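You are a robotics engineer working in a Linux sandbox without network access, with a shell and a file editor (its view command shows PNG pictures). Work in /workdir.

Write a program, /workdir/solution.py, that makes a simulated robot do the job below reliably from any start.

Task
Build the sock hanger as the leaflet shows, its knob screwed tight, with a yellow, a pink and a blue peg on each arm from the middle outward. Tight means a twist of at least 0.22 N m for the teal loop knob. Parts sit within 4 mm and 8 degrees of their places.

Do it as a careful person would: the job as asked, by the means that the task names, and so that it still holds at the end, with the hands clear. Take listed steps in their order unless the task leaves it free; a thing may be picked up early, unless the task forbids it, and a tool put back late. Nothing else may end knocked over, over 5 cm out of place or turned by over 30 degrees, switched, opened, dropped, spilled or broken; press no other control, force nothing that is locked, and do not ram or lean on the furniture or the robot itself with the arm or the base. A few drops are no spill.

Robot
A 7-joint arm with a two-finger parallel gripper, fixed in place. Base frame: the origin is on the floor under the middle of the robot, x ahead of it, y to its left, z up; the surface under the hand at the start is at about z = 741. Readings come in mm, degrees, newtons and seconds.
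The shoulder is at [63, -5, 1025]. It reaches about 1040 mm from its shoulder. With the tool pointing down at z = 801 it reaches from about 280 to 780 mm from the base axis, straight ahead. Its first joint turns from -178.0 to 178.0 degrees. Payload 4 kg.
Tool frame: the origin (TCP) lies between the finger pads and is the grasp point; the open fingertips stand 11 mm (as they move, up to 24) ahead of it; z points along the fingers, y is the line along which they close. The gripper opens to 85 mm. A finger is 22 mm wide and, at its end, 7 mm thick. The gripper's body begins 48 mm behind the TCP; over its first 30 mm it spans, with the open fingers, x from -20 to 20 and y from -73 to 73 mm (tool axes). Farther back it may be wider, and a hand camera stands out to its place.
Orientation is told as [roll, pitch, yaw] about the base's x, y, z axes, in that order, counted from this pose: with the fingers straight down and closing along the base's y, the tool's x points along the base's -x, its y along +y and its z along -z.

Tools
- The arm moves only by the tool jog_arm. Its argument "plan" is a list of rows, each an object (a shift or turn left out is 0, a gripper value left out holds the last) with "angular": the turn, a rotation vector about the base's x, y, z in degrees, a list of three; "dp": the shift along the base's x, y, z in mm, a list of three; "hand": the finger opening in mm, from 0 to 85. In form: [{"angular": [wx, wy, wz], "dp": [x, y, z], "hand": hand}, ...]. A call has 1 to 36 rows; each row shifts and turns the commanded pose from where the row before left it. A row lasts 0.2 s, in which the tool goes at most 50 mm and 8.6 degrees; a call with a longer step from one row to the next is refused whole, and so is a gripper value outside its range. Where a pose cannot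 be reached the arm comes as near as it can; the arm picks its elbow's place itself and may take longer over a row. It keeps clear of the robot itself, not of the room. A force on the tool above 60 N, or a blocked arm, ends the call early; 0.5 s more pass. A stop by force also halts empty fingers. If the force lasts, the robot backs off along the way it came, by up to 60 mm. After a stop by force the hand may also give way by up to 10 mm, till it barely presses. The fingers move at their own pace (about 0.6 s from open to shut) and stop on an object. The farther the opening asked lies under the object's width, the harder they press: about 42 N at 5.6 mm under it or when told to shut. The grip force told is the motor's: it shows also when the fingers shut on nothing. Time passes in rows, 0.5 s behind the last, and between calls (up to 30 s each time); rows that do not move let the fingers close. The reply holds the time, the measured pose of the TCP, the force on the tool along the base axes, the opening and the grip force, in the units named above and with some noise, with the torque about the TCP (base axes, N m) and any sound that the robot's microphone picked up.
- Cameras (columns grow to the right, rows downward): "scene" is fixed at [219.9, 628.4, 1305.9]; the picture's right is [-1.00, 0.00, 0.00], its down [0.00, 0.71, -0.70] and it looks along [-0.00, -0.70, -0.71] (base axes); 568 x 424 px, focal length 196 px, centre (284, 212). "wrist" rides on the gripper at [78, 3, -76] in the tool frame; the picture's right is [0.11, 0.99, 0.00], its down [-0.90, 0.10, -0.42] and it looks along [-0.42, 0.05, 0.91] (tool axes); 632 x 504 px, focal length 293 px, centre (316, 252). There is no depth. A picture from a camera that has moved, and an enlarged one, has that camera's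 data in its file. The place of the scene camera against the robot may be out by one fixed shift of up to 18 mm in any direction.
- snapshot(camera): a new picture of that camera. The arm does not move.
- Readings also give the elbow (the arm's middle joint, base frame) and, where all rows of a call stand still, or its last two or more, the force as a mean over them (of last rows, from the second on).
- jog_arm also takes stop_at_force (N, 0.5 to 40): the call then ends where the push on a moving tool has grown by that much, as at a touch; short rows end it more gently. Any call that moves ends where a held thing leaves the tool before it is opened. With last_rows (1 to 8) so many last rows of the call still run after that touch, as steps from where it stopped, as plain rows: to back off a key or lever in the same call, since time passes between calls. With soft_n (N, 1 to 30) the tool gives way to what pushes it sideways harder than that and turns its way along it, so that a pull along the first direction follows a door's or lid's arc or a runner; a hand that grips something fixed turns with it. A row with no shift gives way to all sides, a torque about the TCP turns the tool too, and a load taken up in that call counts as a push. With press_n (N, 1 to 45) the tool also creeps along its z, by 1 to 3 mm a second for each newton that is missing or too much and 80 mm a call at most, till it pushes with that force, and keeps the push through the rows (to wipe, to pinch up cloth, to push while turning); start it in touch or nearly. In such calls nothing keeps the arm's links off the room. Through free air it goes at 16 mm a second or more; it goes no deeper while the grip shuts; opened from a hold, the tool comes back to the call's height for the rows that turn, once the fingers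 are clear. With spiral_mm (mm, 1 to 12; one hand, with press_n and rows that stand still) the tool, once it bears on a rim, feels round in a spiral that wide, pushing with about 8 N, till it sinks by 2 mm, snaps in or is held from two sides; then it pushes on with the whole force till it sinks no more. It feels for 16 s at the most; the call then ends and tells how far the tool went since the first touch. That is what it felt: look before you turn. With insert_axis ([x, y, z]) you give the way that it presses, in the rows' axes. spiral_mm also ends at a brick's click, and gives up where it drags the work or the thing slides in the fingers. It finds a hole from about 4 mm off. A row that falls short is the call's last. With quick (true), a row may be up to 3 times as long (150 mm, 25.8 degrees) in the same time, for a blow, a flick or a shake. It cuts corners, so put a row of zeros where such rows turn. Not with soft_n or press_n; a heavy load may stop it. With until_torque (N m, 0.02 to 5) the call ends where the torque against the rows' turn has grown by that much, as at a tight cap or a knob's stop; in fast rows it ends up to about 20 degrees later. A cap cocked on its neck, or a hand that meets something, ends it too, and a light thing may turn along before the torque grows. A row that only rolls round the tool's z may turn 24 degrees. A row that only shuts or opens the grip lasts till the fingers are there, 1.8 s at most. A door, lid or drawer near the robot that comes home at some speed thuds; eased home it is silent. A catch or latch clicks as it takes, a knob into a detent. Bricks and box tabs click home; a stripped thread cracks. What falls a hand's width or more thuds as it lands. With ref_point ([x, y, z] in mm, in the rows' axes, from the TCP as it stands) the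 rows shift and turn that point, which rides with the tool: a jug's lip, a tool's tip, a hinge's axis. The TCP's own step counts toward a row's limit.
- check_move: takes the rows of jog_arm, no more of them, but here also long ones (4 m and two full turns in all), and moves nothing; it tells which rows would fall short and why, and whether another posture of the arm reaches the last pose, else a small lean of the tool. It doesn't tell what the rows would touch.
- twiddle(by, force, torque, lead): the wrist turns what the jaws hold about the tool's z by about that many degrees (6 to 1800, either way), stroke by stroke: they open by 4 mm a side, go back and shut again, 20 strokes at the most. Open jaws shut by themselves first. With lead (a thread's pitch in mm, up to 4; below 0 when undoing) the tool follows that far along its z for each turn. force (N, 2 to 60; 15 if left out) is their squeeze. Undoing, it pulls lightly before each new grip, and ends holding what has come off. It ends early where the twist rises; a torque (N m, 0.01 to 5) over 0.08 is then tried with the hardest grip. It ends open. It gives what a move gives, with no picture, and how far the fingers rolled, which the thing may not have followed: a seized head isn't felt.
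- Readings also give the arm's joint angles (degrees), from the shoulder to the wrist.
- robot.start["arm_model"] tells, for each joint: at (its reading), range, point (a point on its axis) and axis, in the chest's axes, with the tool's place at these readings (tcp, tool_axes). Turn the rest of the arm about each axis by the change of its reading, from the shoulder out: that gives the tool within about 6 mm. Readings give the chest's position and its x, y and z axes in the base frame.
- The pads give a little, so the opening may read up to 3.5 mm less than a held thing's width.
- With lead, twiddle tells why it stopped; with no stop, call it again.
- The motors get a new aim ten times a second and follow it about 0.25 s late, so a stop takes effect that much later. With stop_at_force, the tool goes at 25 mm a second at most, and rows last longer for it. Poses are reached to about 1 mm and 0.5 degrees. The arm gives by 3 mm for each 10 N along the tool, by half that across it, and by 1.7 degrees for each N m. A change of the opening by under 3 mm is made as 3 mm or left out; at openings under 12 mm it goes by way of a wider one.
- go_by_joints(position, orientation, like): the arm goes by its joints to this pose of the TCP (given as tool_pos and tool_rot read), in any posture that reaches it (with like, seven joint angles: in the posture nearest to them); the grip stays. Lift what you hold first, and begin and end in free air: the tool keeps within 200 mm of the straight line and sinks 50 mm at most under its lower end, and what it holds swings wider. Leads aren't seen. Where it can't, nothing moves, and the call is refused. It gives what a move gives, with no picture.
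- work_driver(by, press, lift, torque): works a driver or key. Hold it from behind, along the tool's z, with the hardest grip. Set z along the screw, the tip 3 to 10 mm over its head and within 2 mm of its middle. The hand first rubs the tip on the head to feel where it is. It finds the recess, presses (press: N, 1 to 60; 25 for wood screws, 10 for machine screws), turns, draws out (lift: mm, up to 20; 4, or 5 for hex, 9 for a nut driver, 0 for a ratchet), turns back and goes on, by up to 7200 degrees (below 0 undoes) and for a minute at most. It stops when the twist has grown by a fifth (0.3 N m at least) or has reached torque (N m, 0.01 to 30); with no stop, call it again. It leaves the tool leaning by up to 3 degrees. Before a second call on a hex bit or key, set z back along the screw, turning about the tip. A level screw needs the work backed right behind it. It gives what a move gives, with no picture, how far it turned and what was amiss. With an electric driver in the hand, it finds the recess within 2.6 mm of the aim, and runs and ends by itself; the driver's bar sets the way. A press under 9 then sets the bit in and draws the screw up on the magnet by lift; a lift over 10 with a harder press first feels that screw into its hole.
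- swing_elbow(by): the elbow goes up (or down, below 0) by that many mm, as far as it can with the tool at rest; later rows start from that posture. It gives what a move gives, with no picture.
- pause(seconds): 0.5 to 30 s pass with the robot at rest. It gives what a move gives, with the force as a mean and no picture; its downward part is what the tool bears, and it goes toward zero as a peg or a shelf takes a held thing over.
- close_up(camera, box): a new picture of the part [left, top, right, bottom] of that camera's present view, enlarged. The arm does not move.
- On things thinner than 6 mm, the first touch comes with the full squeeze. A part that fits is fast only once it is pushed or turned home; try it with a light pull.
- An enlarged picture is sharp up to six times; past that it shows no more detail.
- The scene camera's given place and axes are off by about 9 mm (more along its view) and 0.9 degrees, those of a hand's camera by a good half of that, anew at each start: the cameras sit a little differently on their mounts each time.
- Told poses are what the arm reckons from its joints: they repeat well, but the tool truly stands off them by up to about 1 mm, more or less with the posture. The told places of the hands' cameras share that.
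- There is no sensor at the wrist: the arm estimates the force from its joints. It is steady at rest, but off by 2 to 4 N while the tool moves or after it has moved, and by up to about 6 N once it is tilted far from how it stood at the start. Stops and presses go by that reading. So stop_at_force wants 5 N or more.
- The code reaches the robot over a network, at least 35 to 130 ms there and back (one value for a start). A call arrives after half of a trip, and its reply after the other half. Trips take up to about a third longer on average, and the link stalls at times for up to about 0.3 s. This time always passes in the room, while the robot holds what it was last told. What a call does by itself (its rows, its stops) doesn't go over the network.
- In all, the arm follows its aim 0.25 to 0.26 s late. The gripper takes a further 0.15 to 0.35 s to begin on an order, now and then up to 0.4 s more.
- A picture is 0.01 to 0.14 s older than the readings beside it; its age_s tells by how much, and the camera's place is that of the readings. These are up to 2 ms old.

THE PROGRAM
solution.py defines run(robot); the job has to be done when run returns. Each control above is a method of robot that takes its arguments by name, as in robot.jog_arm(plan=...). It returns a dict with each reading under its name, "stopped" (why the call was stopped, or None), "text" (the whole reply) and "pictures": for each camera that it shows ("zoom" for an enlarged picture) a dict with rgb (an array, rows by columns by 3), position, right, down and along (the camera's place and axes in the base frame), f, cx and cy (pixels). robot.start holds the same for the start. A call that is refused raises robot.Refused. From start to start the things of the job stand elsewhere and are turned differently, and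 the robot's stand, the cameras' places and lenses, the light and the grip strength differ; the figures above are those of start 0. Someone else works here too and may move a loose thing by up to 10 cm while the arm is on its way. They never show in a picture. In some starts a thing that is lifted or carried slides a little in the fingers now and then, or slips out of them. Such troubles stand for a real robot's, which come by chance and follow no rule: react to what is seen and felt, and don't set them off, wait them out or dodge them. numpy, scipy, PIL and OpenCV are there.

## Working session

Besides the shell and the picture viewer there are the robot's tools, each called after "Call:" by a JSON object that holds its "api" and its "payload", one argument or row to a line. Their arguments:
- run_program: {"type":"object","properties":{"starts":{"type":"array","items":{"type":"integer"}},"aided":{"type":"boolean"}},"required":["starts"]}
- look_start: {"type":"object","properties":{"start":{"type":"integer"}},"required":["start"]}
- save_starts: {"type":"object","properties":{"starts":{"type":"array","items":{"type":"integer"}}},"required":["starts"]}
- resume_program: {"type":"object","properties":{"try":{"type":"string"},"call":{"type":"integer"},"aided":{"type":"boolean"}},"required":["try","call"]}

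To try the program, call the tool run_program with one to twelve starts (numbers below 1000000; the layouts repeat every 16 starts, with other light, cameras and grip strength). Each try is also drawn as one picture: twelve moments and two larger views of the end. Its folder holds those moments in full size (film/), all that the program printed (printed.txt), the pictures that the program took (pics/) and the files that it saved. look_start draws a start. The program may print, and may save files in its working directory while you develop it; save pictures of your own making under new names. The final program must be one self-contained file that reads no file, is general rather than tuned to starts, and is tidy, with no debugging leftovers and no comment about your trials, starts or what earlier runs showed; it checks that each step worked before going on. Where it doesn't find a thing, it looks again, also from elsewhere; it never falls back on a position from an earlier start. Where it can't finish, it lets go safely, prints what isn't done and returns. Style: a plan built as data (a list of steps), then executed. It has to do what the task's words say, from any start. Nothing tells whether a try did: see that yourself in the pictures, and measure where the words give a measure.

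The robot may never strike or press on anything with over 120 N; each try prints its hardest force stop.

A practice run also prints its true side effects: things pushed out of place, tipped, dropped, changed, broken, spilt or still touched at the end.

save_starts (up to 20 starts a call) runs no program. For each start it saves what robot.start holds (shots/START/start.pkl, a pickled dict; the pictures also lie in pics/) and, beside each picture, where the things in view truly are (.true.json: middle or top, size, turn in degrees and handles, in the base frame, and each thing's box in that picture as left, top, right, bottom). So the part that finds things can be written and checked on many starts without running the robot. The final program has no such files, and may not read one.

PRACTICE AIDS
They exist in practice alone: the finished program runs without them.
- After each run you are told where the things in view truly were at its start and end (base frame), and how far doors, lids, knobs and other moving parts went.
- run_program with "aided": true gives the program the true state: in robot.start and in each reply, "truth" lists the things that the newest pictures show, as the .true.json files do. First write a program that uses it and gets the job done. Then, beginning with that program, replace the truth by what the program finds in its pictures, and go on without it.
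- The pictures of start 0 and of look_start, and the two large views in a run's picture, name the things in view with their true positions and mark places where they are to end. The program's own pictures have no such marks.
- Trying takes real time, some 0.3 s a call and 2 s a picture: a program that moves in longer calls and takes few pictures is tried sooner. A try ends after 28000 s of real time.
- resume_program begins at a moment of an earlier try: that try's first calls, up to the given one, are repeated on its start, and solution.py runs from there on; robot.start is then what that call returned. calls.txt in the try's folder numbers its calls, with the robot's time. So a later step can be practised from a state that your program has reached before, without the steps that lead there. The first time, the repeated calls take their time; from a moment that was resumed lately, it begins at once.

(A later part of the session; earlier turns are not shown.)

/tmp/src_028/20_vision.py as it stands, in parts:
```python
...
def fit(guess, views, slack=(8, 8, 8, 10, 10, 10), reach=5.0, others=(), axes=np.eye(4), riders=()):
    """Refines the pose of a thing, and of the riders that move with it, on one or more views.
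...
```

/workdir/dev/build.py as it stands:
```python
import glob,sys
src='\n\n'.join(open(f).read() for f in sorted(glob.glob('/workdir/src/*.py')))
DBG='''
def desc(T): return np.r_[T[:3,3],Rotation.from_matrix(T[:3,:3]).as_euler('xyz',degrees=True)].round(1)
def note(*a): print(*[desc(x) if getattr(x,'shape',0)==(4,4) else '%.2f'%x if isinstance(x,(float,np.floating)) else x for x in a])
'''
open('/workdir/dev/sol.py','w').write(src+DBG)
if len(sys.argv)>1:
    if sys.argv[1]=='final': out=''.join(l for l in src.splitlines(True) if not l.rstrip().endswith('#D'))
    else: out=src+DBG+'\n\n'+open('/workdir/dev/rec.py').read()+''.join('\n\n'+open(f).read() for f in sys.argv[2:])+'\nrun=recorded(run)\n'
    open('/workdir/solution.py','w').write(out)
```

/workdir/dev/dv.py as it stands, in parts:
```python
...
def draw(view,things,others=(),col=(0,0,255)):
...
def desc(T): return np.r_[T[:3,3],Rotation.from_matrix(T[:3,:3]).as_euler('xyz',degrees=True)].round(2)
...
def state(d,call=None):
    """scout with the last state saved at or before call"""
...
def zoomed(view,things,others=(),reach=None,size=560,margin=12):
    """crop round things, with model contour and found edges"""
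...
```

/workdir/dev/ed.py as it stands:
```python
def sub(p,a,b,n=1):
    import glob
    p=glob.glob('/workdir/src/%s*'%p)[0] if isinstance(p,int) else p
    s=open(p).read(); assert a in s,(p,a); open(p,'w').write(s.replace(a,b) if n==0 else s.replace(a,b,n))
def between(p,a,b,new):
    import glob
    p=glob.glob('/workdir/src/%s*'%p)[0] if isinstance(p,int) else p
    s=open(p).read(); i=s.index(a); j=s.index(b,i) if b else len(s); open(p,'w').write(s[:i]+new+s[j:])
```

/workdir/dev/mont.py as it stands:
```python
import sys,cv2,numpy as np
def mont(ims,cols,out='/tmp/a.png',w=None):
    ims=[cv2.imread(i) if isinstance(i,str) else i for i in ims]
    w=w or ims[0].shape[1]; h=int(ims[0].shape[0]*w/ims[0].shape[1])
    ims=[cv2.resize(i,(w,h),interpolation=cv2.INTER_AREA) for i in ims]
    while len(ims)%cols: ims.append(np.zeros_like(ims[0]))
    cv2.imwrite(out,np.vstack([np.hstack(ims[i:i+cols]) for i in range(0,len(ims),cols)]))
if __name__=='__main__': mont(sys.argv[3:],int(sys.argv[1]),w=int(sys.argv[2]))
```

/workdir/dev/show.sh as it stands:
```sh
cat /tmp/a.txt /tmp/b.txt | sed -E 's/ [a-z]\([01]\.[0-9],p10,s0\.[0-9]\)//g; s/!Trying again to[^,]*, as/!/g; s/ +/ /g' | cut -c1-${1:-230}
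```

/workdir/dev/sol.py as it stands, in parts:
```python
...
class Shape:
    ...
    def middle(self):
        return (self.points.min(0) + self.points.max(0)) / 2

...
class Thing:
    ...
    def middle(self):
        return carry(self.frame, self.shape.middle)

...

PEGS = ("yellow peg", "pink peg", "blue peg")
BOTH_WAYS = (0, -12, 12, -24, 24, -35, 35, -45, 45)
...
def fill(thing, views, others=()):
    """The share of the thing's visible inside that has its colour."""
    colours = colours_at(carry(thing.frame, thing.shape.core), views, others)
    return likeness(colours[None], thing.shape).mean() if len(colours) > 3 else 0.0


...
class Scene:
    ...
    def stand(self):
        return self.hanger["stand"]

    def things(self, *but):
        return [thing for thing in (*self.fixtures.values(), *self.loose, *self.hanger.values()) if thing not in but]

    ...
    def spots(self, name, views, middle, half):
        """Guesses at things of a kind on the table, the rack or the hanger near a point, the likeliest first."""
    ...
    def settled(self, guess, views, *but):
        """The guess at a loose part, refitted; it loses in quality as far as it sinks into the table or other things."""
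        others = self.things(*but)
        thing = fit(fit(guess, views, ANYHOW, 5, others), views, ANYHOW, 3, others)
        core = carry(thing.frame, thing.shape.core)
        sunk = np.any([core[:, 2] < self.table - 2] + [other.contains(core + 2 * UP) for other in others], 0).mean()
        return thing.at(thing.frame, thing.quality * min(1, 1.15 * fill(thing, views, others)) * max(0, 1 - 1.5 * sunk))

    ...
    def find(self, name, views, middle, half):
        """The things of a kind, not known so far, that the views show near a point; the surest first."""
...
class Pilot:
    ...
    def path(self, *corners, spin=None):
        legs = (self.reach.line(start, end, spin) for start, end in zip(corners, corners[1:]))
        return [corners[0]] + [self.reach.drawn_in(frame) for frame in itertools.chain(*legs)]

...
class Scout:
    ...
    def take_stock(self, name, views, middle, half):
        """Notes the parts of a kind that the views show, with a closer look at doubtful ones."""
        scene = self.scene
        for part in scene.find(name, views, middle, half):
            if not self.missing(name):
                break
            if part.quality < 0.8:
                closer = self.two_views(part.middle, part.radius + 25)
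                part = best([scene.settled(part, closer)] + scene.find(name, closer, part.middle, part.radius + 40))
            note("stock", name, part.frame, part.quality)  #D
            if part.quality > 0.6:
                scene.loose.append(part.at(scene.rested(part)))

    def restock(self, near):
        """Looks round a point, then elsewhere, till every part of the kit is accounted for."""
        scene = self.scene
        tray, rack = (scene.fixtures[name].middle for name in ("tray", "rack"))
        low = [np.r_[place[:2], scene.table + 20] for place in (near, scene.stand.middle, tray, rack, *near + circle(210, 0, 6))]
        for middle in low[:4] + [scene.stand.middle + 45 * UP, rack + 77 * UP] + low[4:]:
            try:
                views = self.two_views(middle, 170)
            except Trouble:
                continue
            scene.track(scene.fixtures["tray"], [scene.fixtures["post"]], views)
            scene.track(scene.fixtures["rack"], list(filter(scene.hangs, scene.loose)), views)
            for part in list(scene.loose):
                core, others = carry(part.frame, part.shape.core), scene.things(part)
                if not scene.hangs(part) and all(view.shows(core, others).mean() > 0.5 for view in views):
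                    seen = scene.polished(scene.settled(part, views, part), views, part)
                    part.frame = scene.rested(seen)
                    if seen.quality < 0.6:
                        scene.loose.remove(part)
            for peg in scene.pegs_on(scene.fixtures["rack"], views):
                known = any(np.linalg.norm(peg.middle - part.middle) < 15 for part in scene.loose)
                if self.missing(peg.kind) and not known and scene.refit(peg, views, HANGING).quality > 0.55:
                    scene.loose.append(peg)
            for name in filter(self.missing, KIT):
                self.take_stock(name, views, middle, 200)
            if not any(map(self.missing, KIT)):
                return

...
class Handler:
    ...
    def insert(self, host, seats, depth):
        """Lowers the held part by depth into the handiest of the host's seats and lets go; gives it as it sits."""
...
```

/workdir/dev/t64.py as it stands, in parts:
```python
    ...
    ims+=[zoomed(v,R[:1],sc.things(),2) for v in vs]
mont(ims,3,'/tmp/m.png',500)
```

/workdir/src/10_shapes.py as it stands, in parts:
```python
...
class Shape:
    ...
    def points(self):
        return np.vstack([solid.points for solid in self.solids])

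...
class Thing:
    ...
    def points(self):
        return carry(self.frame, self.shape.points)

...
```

```bash
cd /workdir/dev && cat > t66.py <<'EOF'
from dv import *
import time
s=state('028_start58',860); sc=s.scene; ims=[]; s.arm.held=None
print([(p.kind,p.middle.round()) for p in sc.loose], [k for k in sc.hanger if 'blue' in k])
print([i for i in s.L.pics if 840<i<900])
for a,b in ((863,867),(867,871)):
    vs=[s.v(a),s.v(b)]; mid=np.r_[sc.stand.middle[:2],sc.table+20]
    t=time.time()
    sp=sc.spots('blue peg',vs,mid,200); print(a,[(desc(t.frame).round().astype(int).tolist(),round(float(t.quality),2)) for t in sp[:6]])
    F=sc.find('blue peg',vs,mid,200); print('found',[(desc(t.frame),t.quality,fill(t,vs,sc.things())) for t in F],time.time()-t)
    ims+=[draw(v,F[:1],sc.things()) for v in vs]
mont(ims,2,'/tmp/m.png',600)
EOF
python3 t66.py
```

```text
[('blue peg', array([496.,  -3., 787.])), ('blue peg', array([ 576., -143.,  787.])), ('blue peg', array([575., -96., 787.])), ('blue peg', array([654., -49., 787.]))] []
[842, 845, 852, 856, 863, 867, 871, 875, 879, 883, 890, 893, 895, 897]
863 [([458, 252, 750, -120, 90, 0], 0.66), ([455, 257, 750, 110, 90, 0], 0.44), ([468, 213, 794, 0, 0, 80], 0.43), ([468, 213, 794, 0, 0, -100], 0.43), ([482, 227, 750, 40, 90, 0], 0.43), ([471, 247, 759, 180, 0, -100], 0.42)]
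found [] 4.8426008224487305
867 [([500, 192, 750, 50, 90, 0], 0.5), ([490, 211, 750, -110, 90, 0], 0.39), ([499, 188, 750, 130, 90, 0], 0.38), ([478, 231, 750, 140, 90, 0], 0.35), ([483, 227, 750, -40, 90, 0], 0.34), ([494, 252, 750, -60, 90, 0], 0.32)]
found [] 4.977802515029907<sys>:0: UserWarning: Gimbal lock detected. Setting third angle to zero since it is not possible to uniquely determine all angles.
```

View /tmp/m.png

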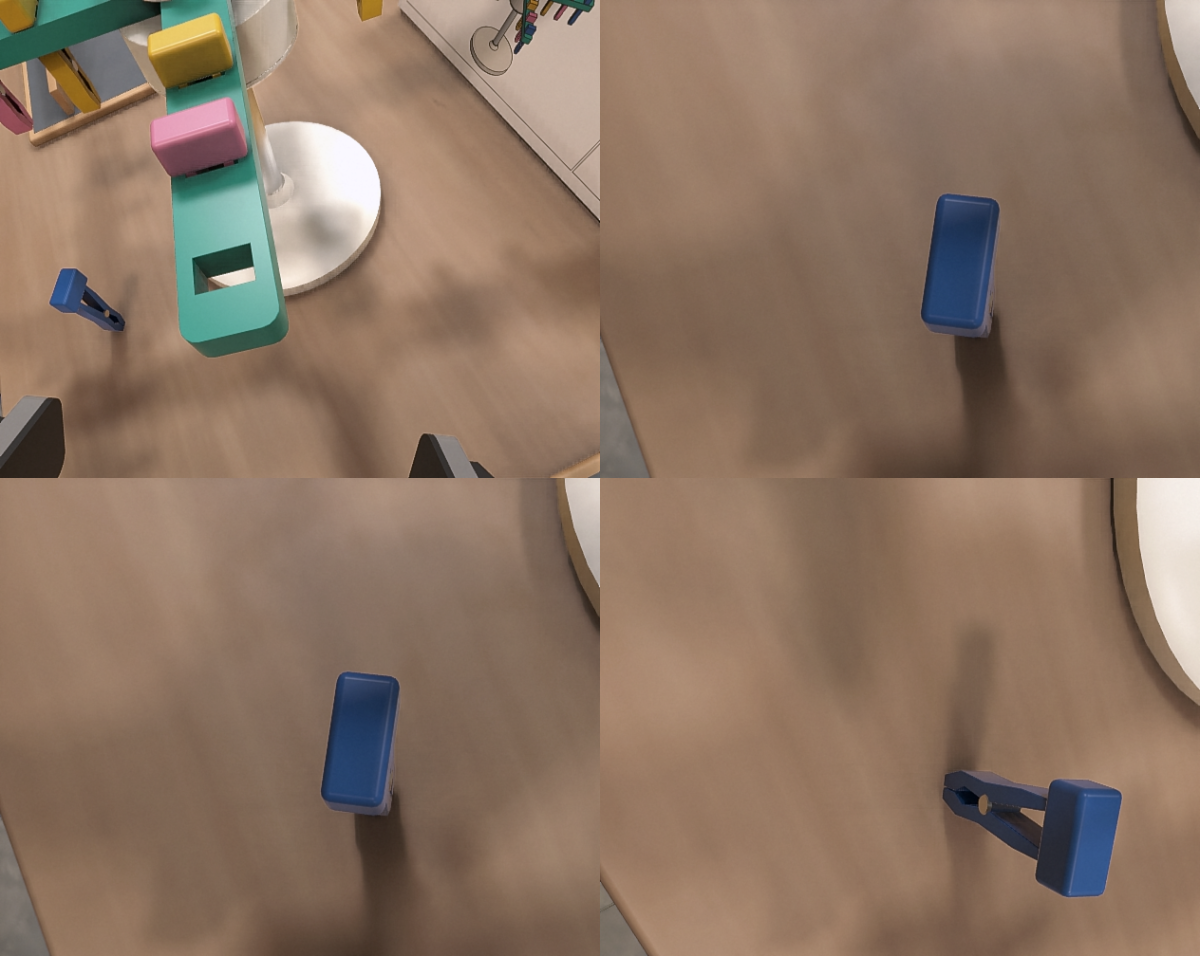

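```bash
cd /workdir/dev && grep -n "HEAD_\|SHANK\|WAIST\|JAW" ../src/10_shapes.py | head; cat > t66.py <<'EOF'
from dv import *
import time
s=state('028_start58',860); sc=s.scene; ims=[]; s.arm.held=None
sh=sc.kinds['blue peg'].shape
print(sc.table, sh.middle, sh.points.min(0), sh.points.max(0), sc.stand.middle)
V={i:s.v(i) for i in (856,863,867,871)}
for i,v in V.items():
    for mid,half in ((np.r_[460,253,sc.table+20],200),(np.r_[460,253,sc.table+20],80)):
        sp=sc.spots('blue peg',[v],mid,half); print(i,half,[(desc(t.frame).round().astype(int).tolist(),round(float(t.quality),2)) for t in sp[:5]])
for a,b in ((856,863),(867,871)):
    vs=[V[a],V[b]]
    F=sc.find('blue peg',vs,np.r_[460,253,sc.table+20],200 if a==856 else 80); print('found',[(desc(t.frame),t.quality,fill(t,vs,sc.things())) for t in F])
    ims+=[draw(v,F[:1],sc.things()) for v in vs]
mont(ims,2,'/tmp/m.png',500)
EOF
python3 t66.py
```

```text
144:HEAD_THICKNESS, HEAD_WIDTH, HEAD_HEIGHT, HEAD_ROUNDING = 11.55, 24.1, 13.5, 2.0
145:SHANK_THICKNESS, SHANK_WIDTH, SHANK_LENGTH, NECK_LENGTH = 9.4, 14.3, 50.0, 11.3
146:WAIST_WIDTH, WAIST_DEPTH, JAW_WIDTH, JAW_DEPTH, TIP_WIDTH = 10.65, 28.2, 11.7, 41.4, 6.4
199:        inset, rise = HEAD_ROUNDING * (1 - np.cos(a)), HEAD_ROUNDING * (1 - np.sin(a))
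200:        head += [rectangle(HEAD_THICKNESS - 2 * inset, HEAD_WIDTH - 2 * inset, z, 0, HEAD_ROUNDING - inset)
201:                 for z in (rise, HEAD_HEIGHT - rise)]
202:    root, neck, waist, jaw, tip = (rectangle(SHANK_THICKNESS, width, -depth) for width, depth in (
203:        (SHANK_WIDTH, -1), (SHANK_WIDTH, NECK_LENGTH), (WAIST_WIDTH, WAIST_DEPTH), (JAW_WIDTH, JAW_DEPTH),
204:        (TIP_WIDTH, SHANK_LENGTH)))
740.2514439677782 [  0.     0.   -17.59] [ -5.56 -11.61 -48.17] [ 5.56 11.61 13.  ] [611.04 245.6  881.04]
856 200 [([481, 215, 794, 0, 0, 140], 0.57), ([481, 215, 794, 0, 0, -40], 0.57), ([469, 210, 759, 180, 0, -40], 0.57), ([469, 210, 759, 180, 0, 140], 0.57), ([471, 205, 750, -40, 90, 0], 0.32)]
856 80 [([469, 210, 759, 180, 0, -30], 0.6), ([469, 210, 759, 180, 0, 150], 0.6), ([481, 214, 794, 0, 0, 140], 0.59), ([481, 214, 794, 0, 0, -40], 0.59), ([470, 205, 750, -40, 90, 0], 0.34)]
863 200 [([458, 253, 750, -120, 90, 0], 0.7), ([482, 211, 794, 0, 0, 170], 0.61), ([482, 211, 794, 0, 0, -10], 0.61), ([478, 220, 759, -180, 0, -110], 0.43), ([478, 220, 759, 180, 0, 70], 0.43)]
863 80 [([458, 254, 750, -120, 90, 0], 0.7), ([482, 211, 794, 0, 0, 120], 0.65), ([482, 211, 794, 0, 0, -60], 0.65), ([479, 217, 759, -180, 0, -120], 0.44), ([479, 217, 759, 180, 0, 60], 0.44)]
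867 200 [([481, 209, 794, 0, 0, 160], 0.49), ([481, 210, 794, 0, 0, 160], 0.49), ([481, 212, 794, 0, 0, 160], 0.49), ([481, 213, 794, 0, 0, 160], 0.49), ([481, 209, 794, 0, 0, -20], 0.49)]
867 80 [([481, 211, 794, 0, 0, 160], 0.53), ([481, 212, 794, 0, 0, 160], 0.53), ([481, 211, 794, 0, 0, -20], 0.53), ([481, 212, 794, 0, 0, -20], 0.53), ([478, 227, 759, 180, 0, -40], 0.5)]
871 200 [([479, 214, 794, 0, 0, 150], 0.63), ([479, 214, 794, 0, 0, -30], 0.63), ([499, 191, 750, 50, 90, 0], 0.54), ([485, 212, 759, -180, 0, -110], 0.44), ([485, 212, 759, 180, 0, 70], 0.44)]
871 80 [([480, 213, 794, 0, 0, 150], 0.68), ([480, 213, 794, 0, 0, -30], 0.68), ([476, 220, 794, 0, 0, 60], 0.55), ([476, 220, 794, 0, 0, -120], 0.55), ([499, 190, 750, 50, 90, 0], 0.53)]
found [(array([478.23, 217.37, 788.02,   0.52,   1.24, -31.04]), np.float64(0.7214099168777466), np.float32(0.8012136))]
found [(array([477.99, 217.  , 788.49,   1.37,   3.27, -29.75]), np.float64(0.6455340385437012), np.float32(0.8429818))]<sys>:0: UserWarning: Gimbal lock detected. Setting third angle to zero since it is not possible to uniquely determine all angles.
```

```bash
cd /workdir/dev && cat >> t66.py <<'EOF'
ims=[]
vs=list(V.values()); t=sc.settled(F[0],vs); print(desc(t.frame),t.quality)
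for v in vs:
    u=sc.settled(t,[v]); print(desc(u.frame),u.quality, fit(t,[v],(0.1,)*6,1.5).quality)
    ims.append(zoomed(v,[t],sc.things(),1.5,500))
mont(ims,2,'/tmp/m.png',500)
EOF
python3 t66.py 2>&1 | tail -5; sed -n 190,215p ../src/10_shapes.py; grep -n "def fit" -A45 ../src/20_vision.py
```

```text
[478.11 216.92 788.4    0.61   1.81 -29.89] 0.6930252313613892
[477.72 217.   786.21   1.99   1.97 -30.6 ] 0.560520589351654 0.63851774
[477.57 218.68 786.44  -0.22  -0.08 -30.34] 0.8094196319580078 0.78957474
[478.92 219.18 784.45   8.49   2.47 -30.97] 1.0 0.6471002
[478.42 215.92 787.74  -0.     0.51 -30.46] 0.5608063340187073 0.5636188
                   circle(KNOB_RADIUS - KNOB_CHAMFER, KNOB_HEIGHT))
    wire = circle(LOOP_WIRE, 0, 10) + (LOOP_RADIUS, 0, 0)
    cuts = [carry(shift(z=LOOP_HEIGHT) @ turn(y=a), wire) for a in range(0, 361, 20)]
    return Shape("teal", [body] + [hull_of(scale, *pair) for pair in zip(cuts, cuts[1:])])


def peg_shape(scale, colour):
    head = []
    for a in np.radians((0, 30, 60, 85)):
        inset, rise = HEAD_ROUNDING * (1 - np.cos(a)), HEAD_ROUNDING * (1 - np.sin(a))
        head += [rectangle(HEAD_THICKNESS - 2 * inset, HEAD_WIDTH - 2 * inset, z, 0, HEAD_ROUNDING - inset)
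                 for z in (rise, HEAD_HEIGHT - rise)]
    root, neck, waist, jaw, tip = (rectangle(SHANK_THICKNESS, width, -depth) for width, depth in (
        (SHANK_WIDTH, -1), (SHANK_WIDTH, NECK_LENGTH), (WAIST_WIDTH, WAIST_DEPTH), (JAW_WIDTH, JAW_DEPTH),
        (TIP_WIDTH, SHANK_LENGTH)))
    return Shape(colour, [hull_of(scale, *head), hull_of(scale, root, neck, waist - UP / 2),
                          hull_of(scale, waist + UP / 2, jaw, tip)], distinct=True)


def mat_shape(scale, bars, width, height):
    """A dark mat on its board, with wooden bars across it."""
    def block(length, breadth, x, low, high):
        return hull_of(scale, rectangle(length, breadth, low, x), rectangle(length, breadth, high, x))

    return Shape("dark", [block(MAT_LENGTH, MAT_WIDTH, 0, -0.1, 0)],
                 [Rim(scale * rectangle(width, MAT_WIDTH, height, x)) for x in bars],
204:def fit(guess, views, slack=(8, 8, 8, 10, 10, 10), reach=5.0, others=(), axes=np.eye(4), riders=()):
205-    """Refines the pose of a thing, and of the riders that move with it, on one or more views.
206-
207-    Slack is the expected error of the guess along and about the given axes. The result's
208-    quality is the share of its visible contour that lies on edges of the pictures.
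209-    """
210-    pivot = pose(axes[:3, :3], guess.middle)
211-    start = inverse(pivot) @ guess.frame
212-    stiffness = 1 / np.r_[slack, np.full(3 * len(views) - 3, 0.3)] ** 2
213-    state = np.zeros(len(stiffness))
214-    pixel = max(np.linalg.norm(view.eye - guess.middle) / view.focus for view in views)
215-    finest = max(2.0 if riders else 0.5, 2.5 * pixel)
216-
217-    def frame_in(number):
218-        sway = state[3 + 3 * number:6 + 3 * number] if number else np.zeros(3)
219-        return shift(*sway) @ pivot @ nudge(state) @ start
220-
221-    def things_in(number):
222-        return [thing.at(frame_in(number) @ inverse(guess.frame) @ thing.frame) for thing in (guess, *riders)]
223-
224-    for span in np.r_[reach, np.geomspace(max(reach, finest), finest, 3 if riders else 5)]:
225-        edges = [joint_edges(things_in(k), view, span, others) for k, view in enumerate(views)]
226-        for tolerance in span * np.array([0.6, 0.4, 0.25, 0.18]):
227-            normal, pull = np.diag(stiffness), stiffness * state
228-            for k, (view, seen) in enumerate(zip(views, edges)):
229-                frame = frame_in(k)
230-                misses = seen.misses(inverse(view.frame) @ frame)
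231-                planes = seen.planes @ view.frame[:3, :3].T
232-                slopes = np.zeros((len(misses), len(state)))
233-                slopes[:, :3] = planes @ pivot[:3, :3]
234-                levers = carry(inverse(pivot) @ frame, seen.points) - state[:3]
235-                slopes[:, 3:6] = np.radians(np.cross(levers, slopes[:, :3]))
236-                if k:
237-                    slopes[:, 3 + 3 * k:6 + 3 * k] = planes
238-                weights = seen.weights / (1 + (misses / tolerance) ** 2) ** 2 / (2 * tolerance) ** 2
239-                normal += slopes.T @ (slopes * weights[:, None])
240-                pull += slopes.T @ (misses * weights)
241-            state -= np.linalg.solve(normal, pull)
242-    hits = np.concatenate([seen.weights * (np.abs(seen.misses(inverse(view.frame) @ frame_in(k))) < 0.5 * finest)
243-                           for k, (view, seen) in enumerate(zip(views, edges))])
244-    return guess.at(frame_in(0), hits.sum() / max(len(hits), 30))
245-
246-
247-def fill(thing, views, others=()):
248-    """The share of the thing's visible inside that has its colour."""
249-    colours = colours_at(carry(thing.frame, thing.shape.core), views, others)
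```

View /tmp/m.png

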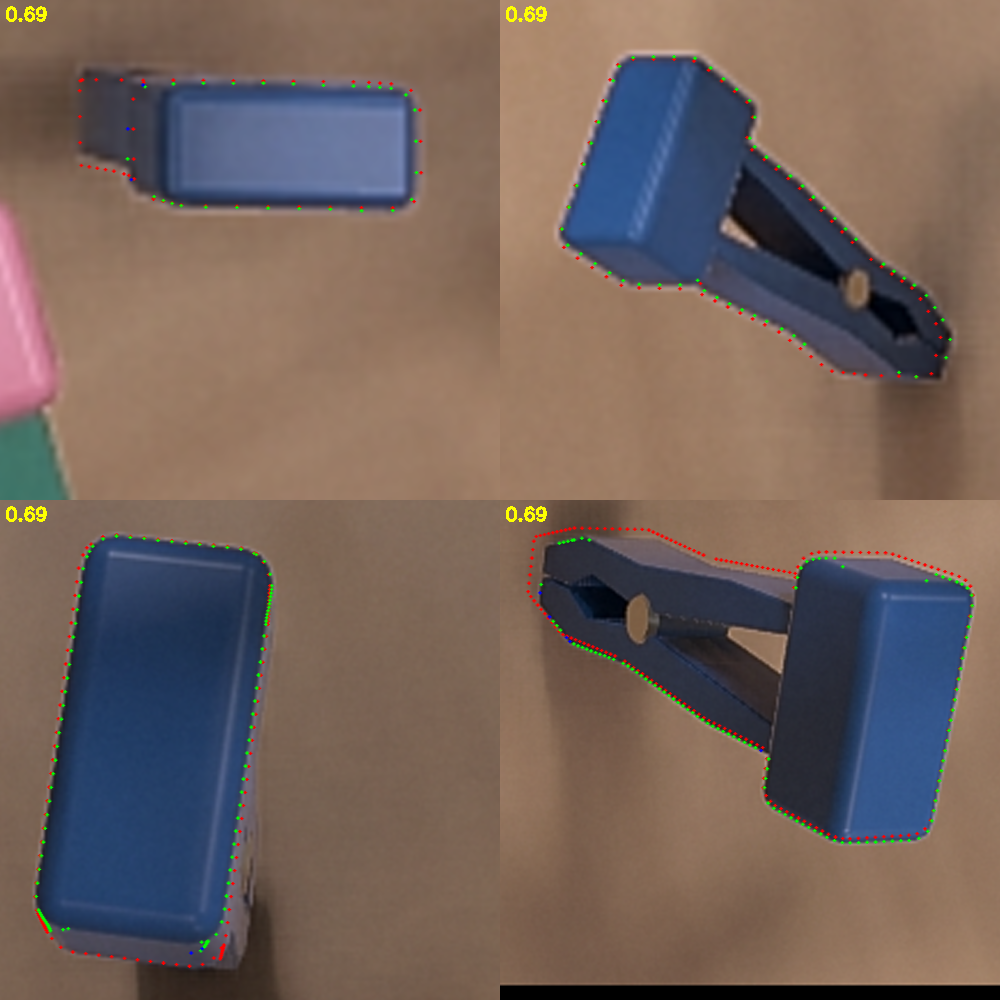

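```bash
cd /workdir && grep -H "stock " runs/02[0-9]*/out.txt | awk '{q=$NF; if (q<0.75) print}' | sed 's/runs.//; s/.out.txt//' | awk '{print $1,$3,$4,$NF}' | sort -k4 -n | awk '{printf "%s %s %s | ", $1,$2,$4} END {print ""}' | cut -c1-5000; sed -n 95,203p src/20_vision.py
```

```text
028_start58:[871] blue 0.39 | 028_start57:[68] arm 0.42 | 028_start58:[1317] blue 0.42 | 020_start12:[662] yellow 0.53 | 028_start58:[1187] blue 0.54 | 028_start56:[258] arm 0.55 | 020_start10:[400] knob 0.58 | 020_start12:[714] yellow 0.58 | 028_start56:[234] arm 0.58 | 020_start10:[313] knob 0.62 | 020_start10:[451] knob 0.62 | 028_start56:[274] arm 0.62 | 020_start10:[345] knob 0.65 | 020_start10:[419] knob 0.65 | 020_start12:[79] knob 0.66 | 028_start58:[962] blue 0.67 | 020_start10:[79] knob 0.70 | 026_start46:[173] arm 0.74 | 
    lengths = np.linalg.norm(sides, axis=1) + 1e-9
    ends = np.cumsum(lengths)
    count = max(8, int(ends[-1] / spacing))
    walked = (np.arange(count) + 0.5) * ends[-1] / count
    side = np.searchsorted(ends, walked)
    return corners[side] + sides[side] * (1 - (ends[side] - walked) / lengths[side])[:, None], unit(sides[side])


def contour(shape, eye, spacing):
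    """The shape's edges as seen from an eye in its own frame.

    Gives points, for each the direction across its sight line that leads off the coloured
    face, and whether it belongs to the outline.
    """
    ahead = swing(UP, shape.middle - eye + 1e-6)[:3, :3]
    points, tangents, owners = [], [], []
    for number, solid in enumerate(shape.solids):
        local = (solid.points - eye) @ ahead
        order = cv2.convexHull(np.float32(1000 * local[:, :2] / np.maximum(local[:, 2:], 1)), returnPoints=False)
        loop, direction = along_loop(solid.points[order[:, 0]], spacing)
        points.append(loop)
        tangents.append(direction)
        owners.append(np.full(len(loop), number))
    for rim in shape.rims:
        if unit(eye - rim.corners.mean(0))[2] * rim.facing > 0.15:
            loop, direction = along_loop(rim.corners, spacing * (0.6 if rim.hole else 1))
            keep = rim.hole | (np.sum(np.cross(direction, UP) * unit(eye - loop), 1) > 0.15)
            points.append(loop[keep])
            tangents.append(direction[keep] * rim.facing * (1 if rim.hole else -1))
            owners.append(np.full(keep.sum(), -1))
    points, tangents, owners = np.vstack(points), np.vstack(tangents), np.concatenate(owners)
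    outline, keep = owners >= 0, np.ones(len(points), bool)
    for number, solid in enumerate(shape.solids):
        foreign = outline & (owners != number)
        keep[foreign] &= ~solid.crossed(eye, points[foreign], 0.05, beyond=1.03 if shape.distinct else 9)
        keep[~outline] &= ~solid.crossed(eye, points[~outline], -0.1)
    for solid in shape.extras:
        keep &= ~solid.crossed(eye, points, 0)
    return points[keep], unit(np.cross(tangents, points - eye))[keep], outline[keep]


@dataclass
class Edges:
    """Model points, and for each the plane through the eye in which the picture shows it."""
    points: np.ndarray
    planes: np.ndarray
    weights: np.ndarray

    def misses(self, in_camera):
        return np.sum(carry(in_camera, self.points) * self.planes, 1)


def find_edges(thing, view, reach, others=()):
    """Searches the picture, up to reach mm across the thing's contour, for its edges."""
    eye = carry(inverse(thing.frame), view.eye)
    per_mm = view.focus / np.linalg.norm(eye - thing.shape.middle)
    points, across, outline = contour(thing.shape, eye, max(0.7, 4 / per_mm, reach / 3))
    keep = view.shows(carry(thing.frame, points), others)
    if keep.sum() < 8:
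        return Edges(np.zeros((0, 3)), np.zeros((0, 3)), np.zeros(0))
    points, across, outline = points[keep], across[keep], outline[keep]
    pixels = view.project(carry(thing.frame, points))
    planes = across @ thing.frame[:3, :3].T @ view.frame[:3, :3]
    normals = unit(planes[:, :2])
    tangents = normals[:, ::-1] * (-1, 1)

    span = max(2.5, reach * per_mm)
    step = max(0.75, span / 24)
    offsets = step * np.arange(-int(span / step) - 4, int(span / step) + 5)
    line = pixels[:, None] + offsets[:, None] * normals[:, None]
    profile = np.mean([view.sample(line + side * 1.5 * tangents[:, None], 0.8 if step < 1.6 else 1.6)
                       for side in (-1, 0, 1)], axis=0)
    like = likeness(profile, thing.shape)
    slope = np.linalg.norm(profile[:, 2:] - profile[:, :-2], axis=2)[:, 2:-2]
    within, without = like[:, :-8], like[:, 8:]
    if thing.shape.colour == "white":
        light = profile.mean(2)
        darker = np.clip((light[:, :-8] - light[:, 8:]) / 10, 0.1, 1)
        within = np.maximum(within, 0.4) * np.where(outline[:, None], 1, darker)
    if thing.shape.colour == "teal":
        # A glossy face seen at a slant mirrors the table, yet stays greener than it.
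        green = (profile[..., 1] - profile[..., 0]) / (profile[..., 1] + profile[..., 0] + 20)
        within = np.maximum(within, np.clip(5 * (green[:, :-8] - np.maximum(green[:, 8:], -0.13)), 0, 0.4))
    contrast = slope[:, 1:-1] / (slope[:, 1:-1] + 3 + 0.06 * profile[:, 4:-4].max(2))
    peak = (slope[:, 1:-1] >= slope[:, :-2]) & (slope[:, 1:-1] > slope[:, 2:])
    strength = peak * contrast * (0.1 + 0.9 * within) * np.where(outline[:, None], 1 - 0.6 * without, 1)
    best = np.argmax(strength * np.exp(-0.5 * (offsets[4:-4] / span) ** 2), 1)
    each = np.arange(len(points))
    before, top, after = (slope[each, best + k] for k in range(3))
    found = offsets[4:-4][best] + step * np.clip((before - after) / (2 * (before - 2 * top + after) - 1e-6), -1, 1)

    flat = (pixels + found[:, None] * normals - view.centre) / view.focus
    planes = unit(np.c_[normals, -np.sum(normals * flat, 1)])
    return Edges(points, planes, np.clip((strength[each, best] - 0.08) / 0.17, 0, 1))


def nudge(motion):
    return shift(*motion[:3]) @ turn(*motion[3:6])


def joint_edges(things, view, reach, others):
    """The edges of several things, in the frame of the first."""
    found = [find_edges(thing, view, reach, [other for other in (*others, *things) if other is not thing])
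             for thing in things]
    points = [carry(inverse(things[0].frame) @ thing.frame, edges.points) for thing, edges in zip(things, found)]
    return Edges(np.vstack(points), np.vstack([edges.planes for edges in found]),
                 np.concatenate([edges.weights for edges in found]))
```

```bash
cd /workdir && cat > /tmp/e.py <<'EOF'
import sys; sys.path.insert(0,'dev')
from ed import *
sub(60,"if part.quality > 0.6:\n                scene.loose.append","if part.quality > 0.55:\n                scene.loose.append")
sub(60,"if seen.quality < 0.6:\n                        scene.loose.remove","if seen.quality < 0.55:\n                        scene.loose.remove")
EOF
python3 /tmp/e.py; (python3 dev/dry2.py 0 1 0 1 2 3 4 5 6 7 >/tmp/a.txt 2>&1 & python3 dev/dry2.py 0 1 8 9 10 11 12 13 14 15 >/tmp/b.txt 2>&1; wait; sh dev/show.sh); python3 dev/build.py dev; rm -rf /tmp/src_029; cp -r src /tmp/src_029
```

```text
0/0 ok 12s short 0
1/0 ok 11s short 0 k(0.6,p5,s0.0)
2/0 ok 14s short 0 a(1.3,p2.5,s0.1) a(4.0,p10,s0.0) DOWN[493 586 777 0 0 -4]
3/0 ok 12s short 0 a(0.8,p2.5,s0.0) a(0.8,p3.5,s0.0) a(3.0,p10,s0.0) b(8.3,p10,s0.0)
4/0 ok 25s short 0 DOWN[637 168 750 0 0 -5] a(0.0,p7,s0.0) a(1.4,p2.5,s0.0) DOWN[518 508 786 0 0 -5]
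5/0 ok 16s short 0 DOWN[ 565 506 776 -174 90 0]
6/0 ok 18s short 0 DOWN[554 257 742 82 0 43] a(2.0,p10,s0.0) k(1.0,p7,s0.0) b(2.6,p10,s0.0)
7/0 ok 11s short 0 a(0.0,p3.5,s0.0)
8/0 ok 14s short 0 a(0.1,p2.5,s0.0) a(0.1,p2.5,s0.0) a(2.9,p10,s0.0) DOWN[459 553 787 0 0 -28]
9/0 ok 13s short 0 a(0.0,p2.5,s0.0) a(3.0,p10,s0.0) DOWN[478 538 768 0 0 -16]
10/0 ok 35s short 0 a(0.1,p7,s0.0) a(2.9,p10,s0.0) DOWN[477 470 776 0 0 -4] k(15.0,p10,s0.7) DOWN[503 365 757 64 90 0] DOWN[549 483 766 94 90 0]
11/0 ok 18s short 0 a(3.5,p10,s0.0) DOWN[470 600 778 0 0 31] DOWN[538 578 767 131 -90 0]
12/0 ok 18s short 0 DOWN[ 547 123 762 90 60 -177] a(0.1,p7,s0.0)
13/0 ok 15s short 0 a(0.3,p2.5,s0.0) DOWN[461 544 785 0 0 7] DOWN[461 544 785 0 0 7] p(0.3,p10,s1.0)
14/0 ok 15s short 0 a(2.7,p10,s0.2) DOWN[550 559 776 0 0 176] a(3.1,p10,s0.0)
15/0 ok 13s short 0 a(3.4,p10,s0.0) DOWN[492 625 776 0 0 17]
```

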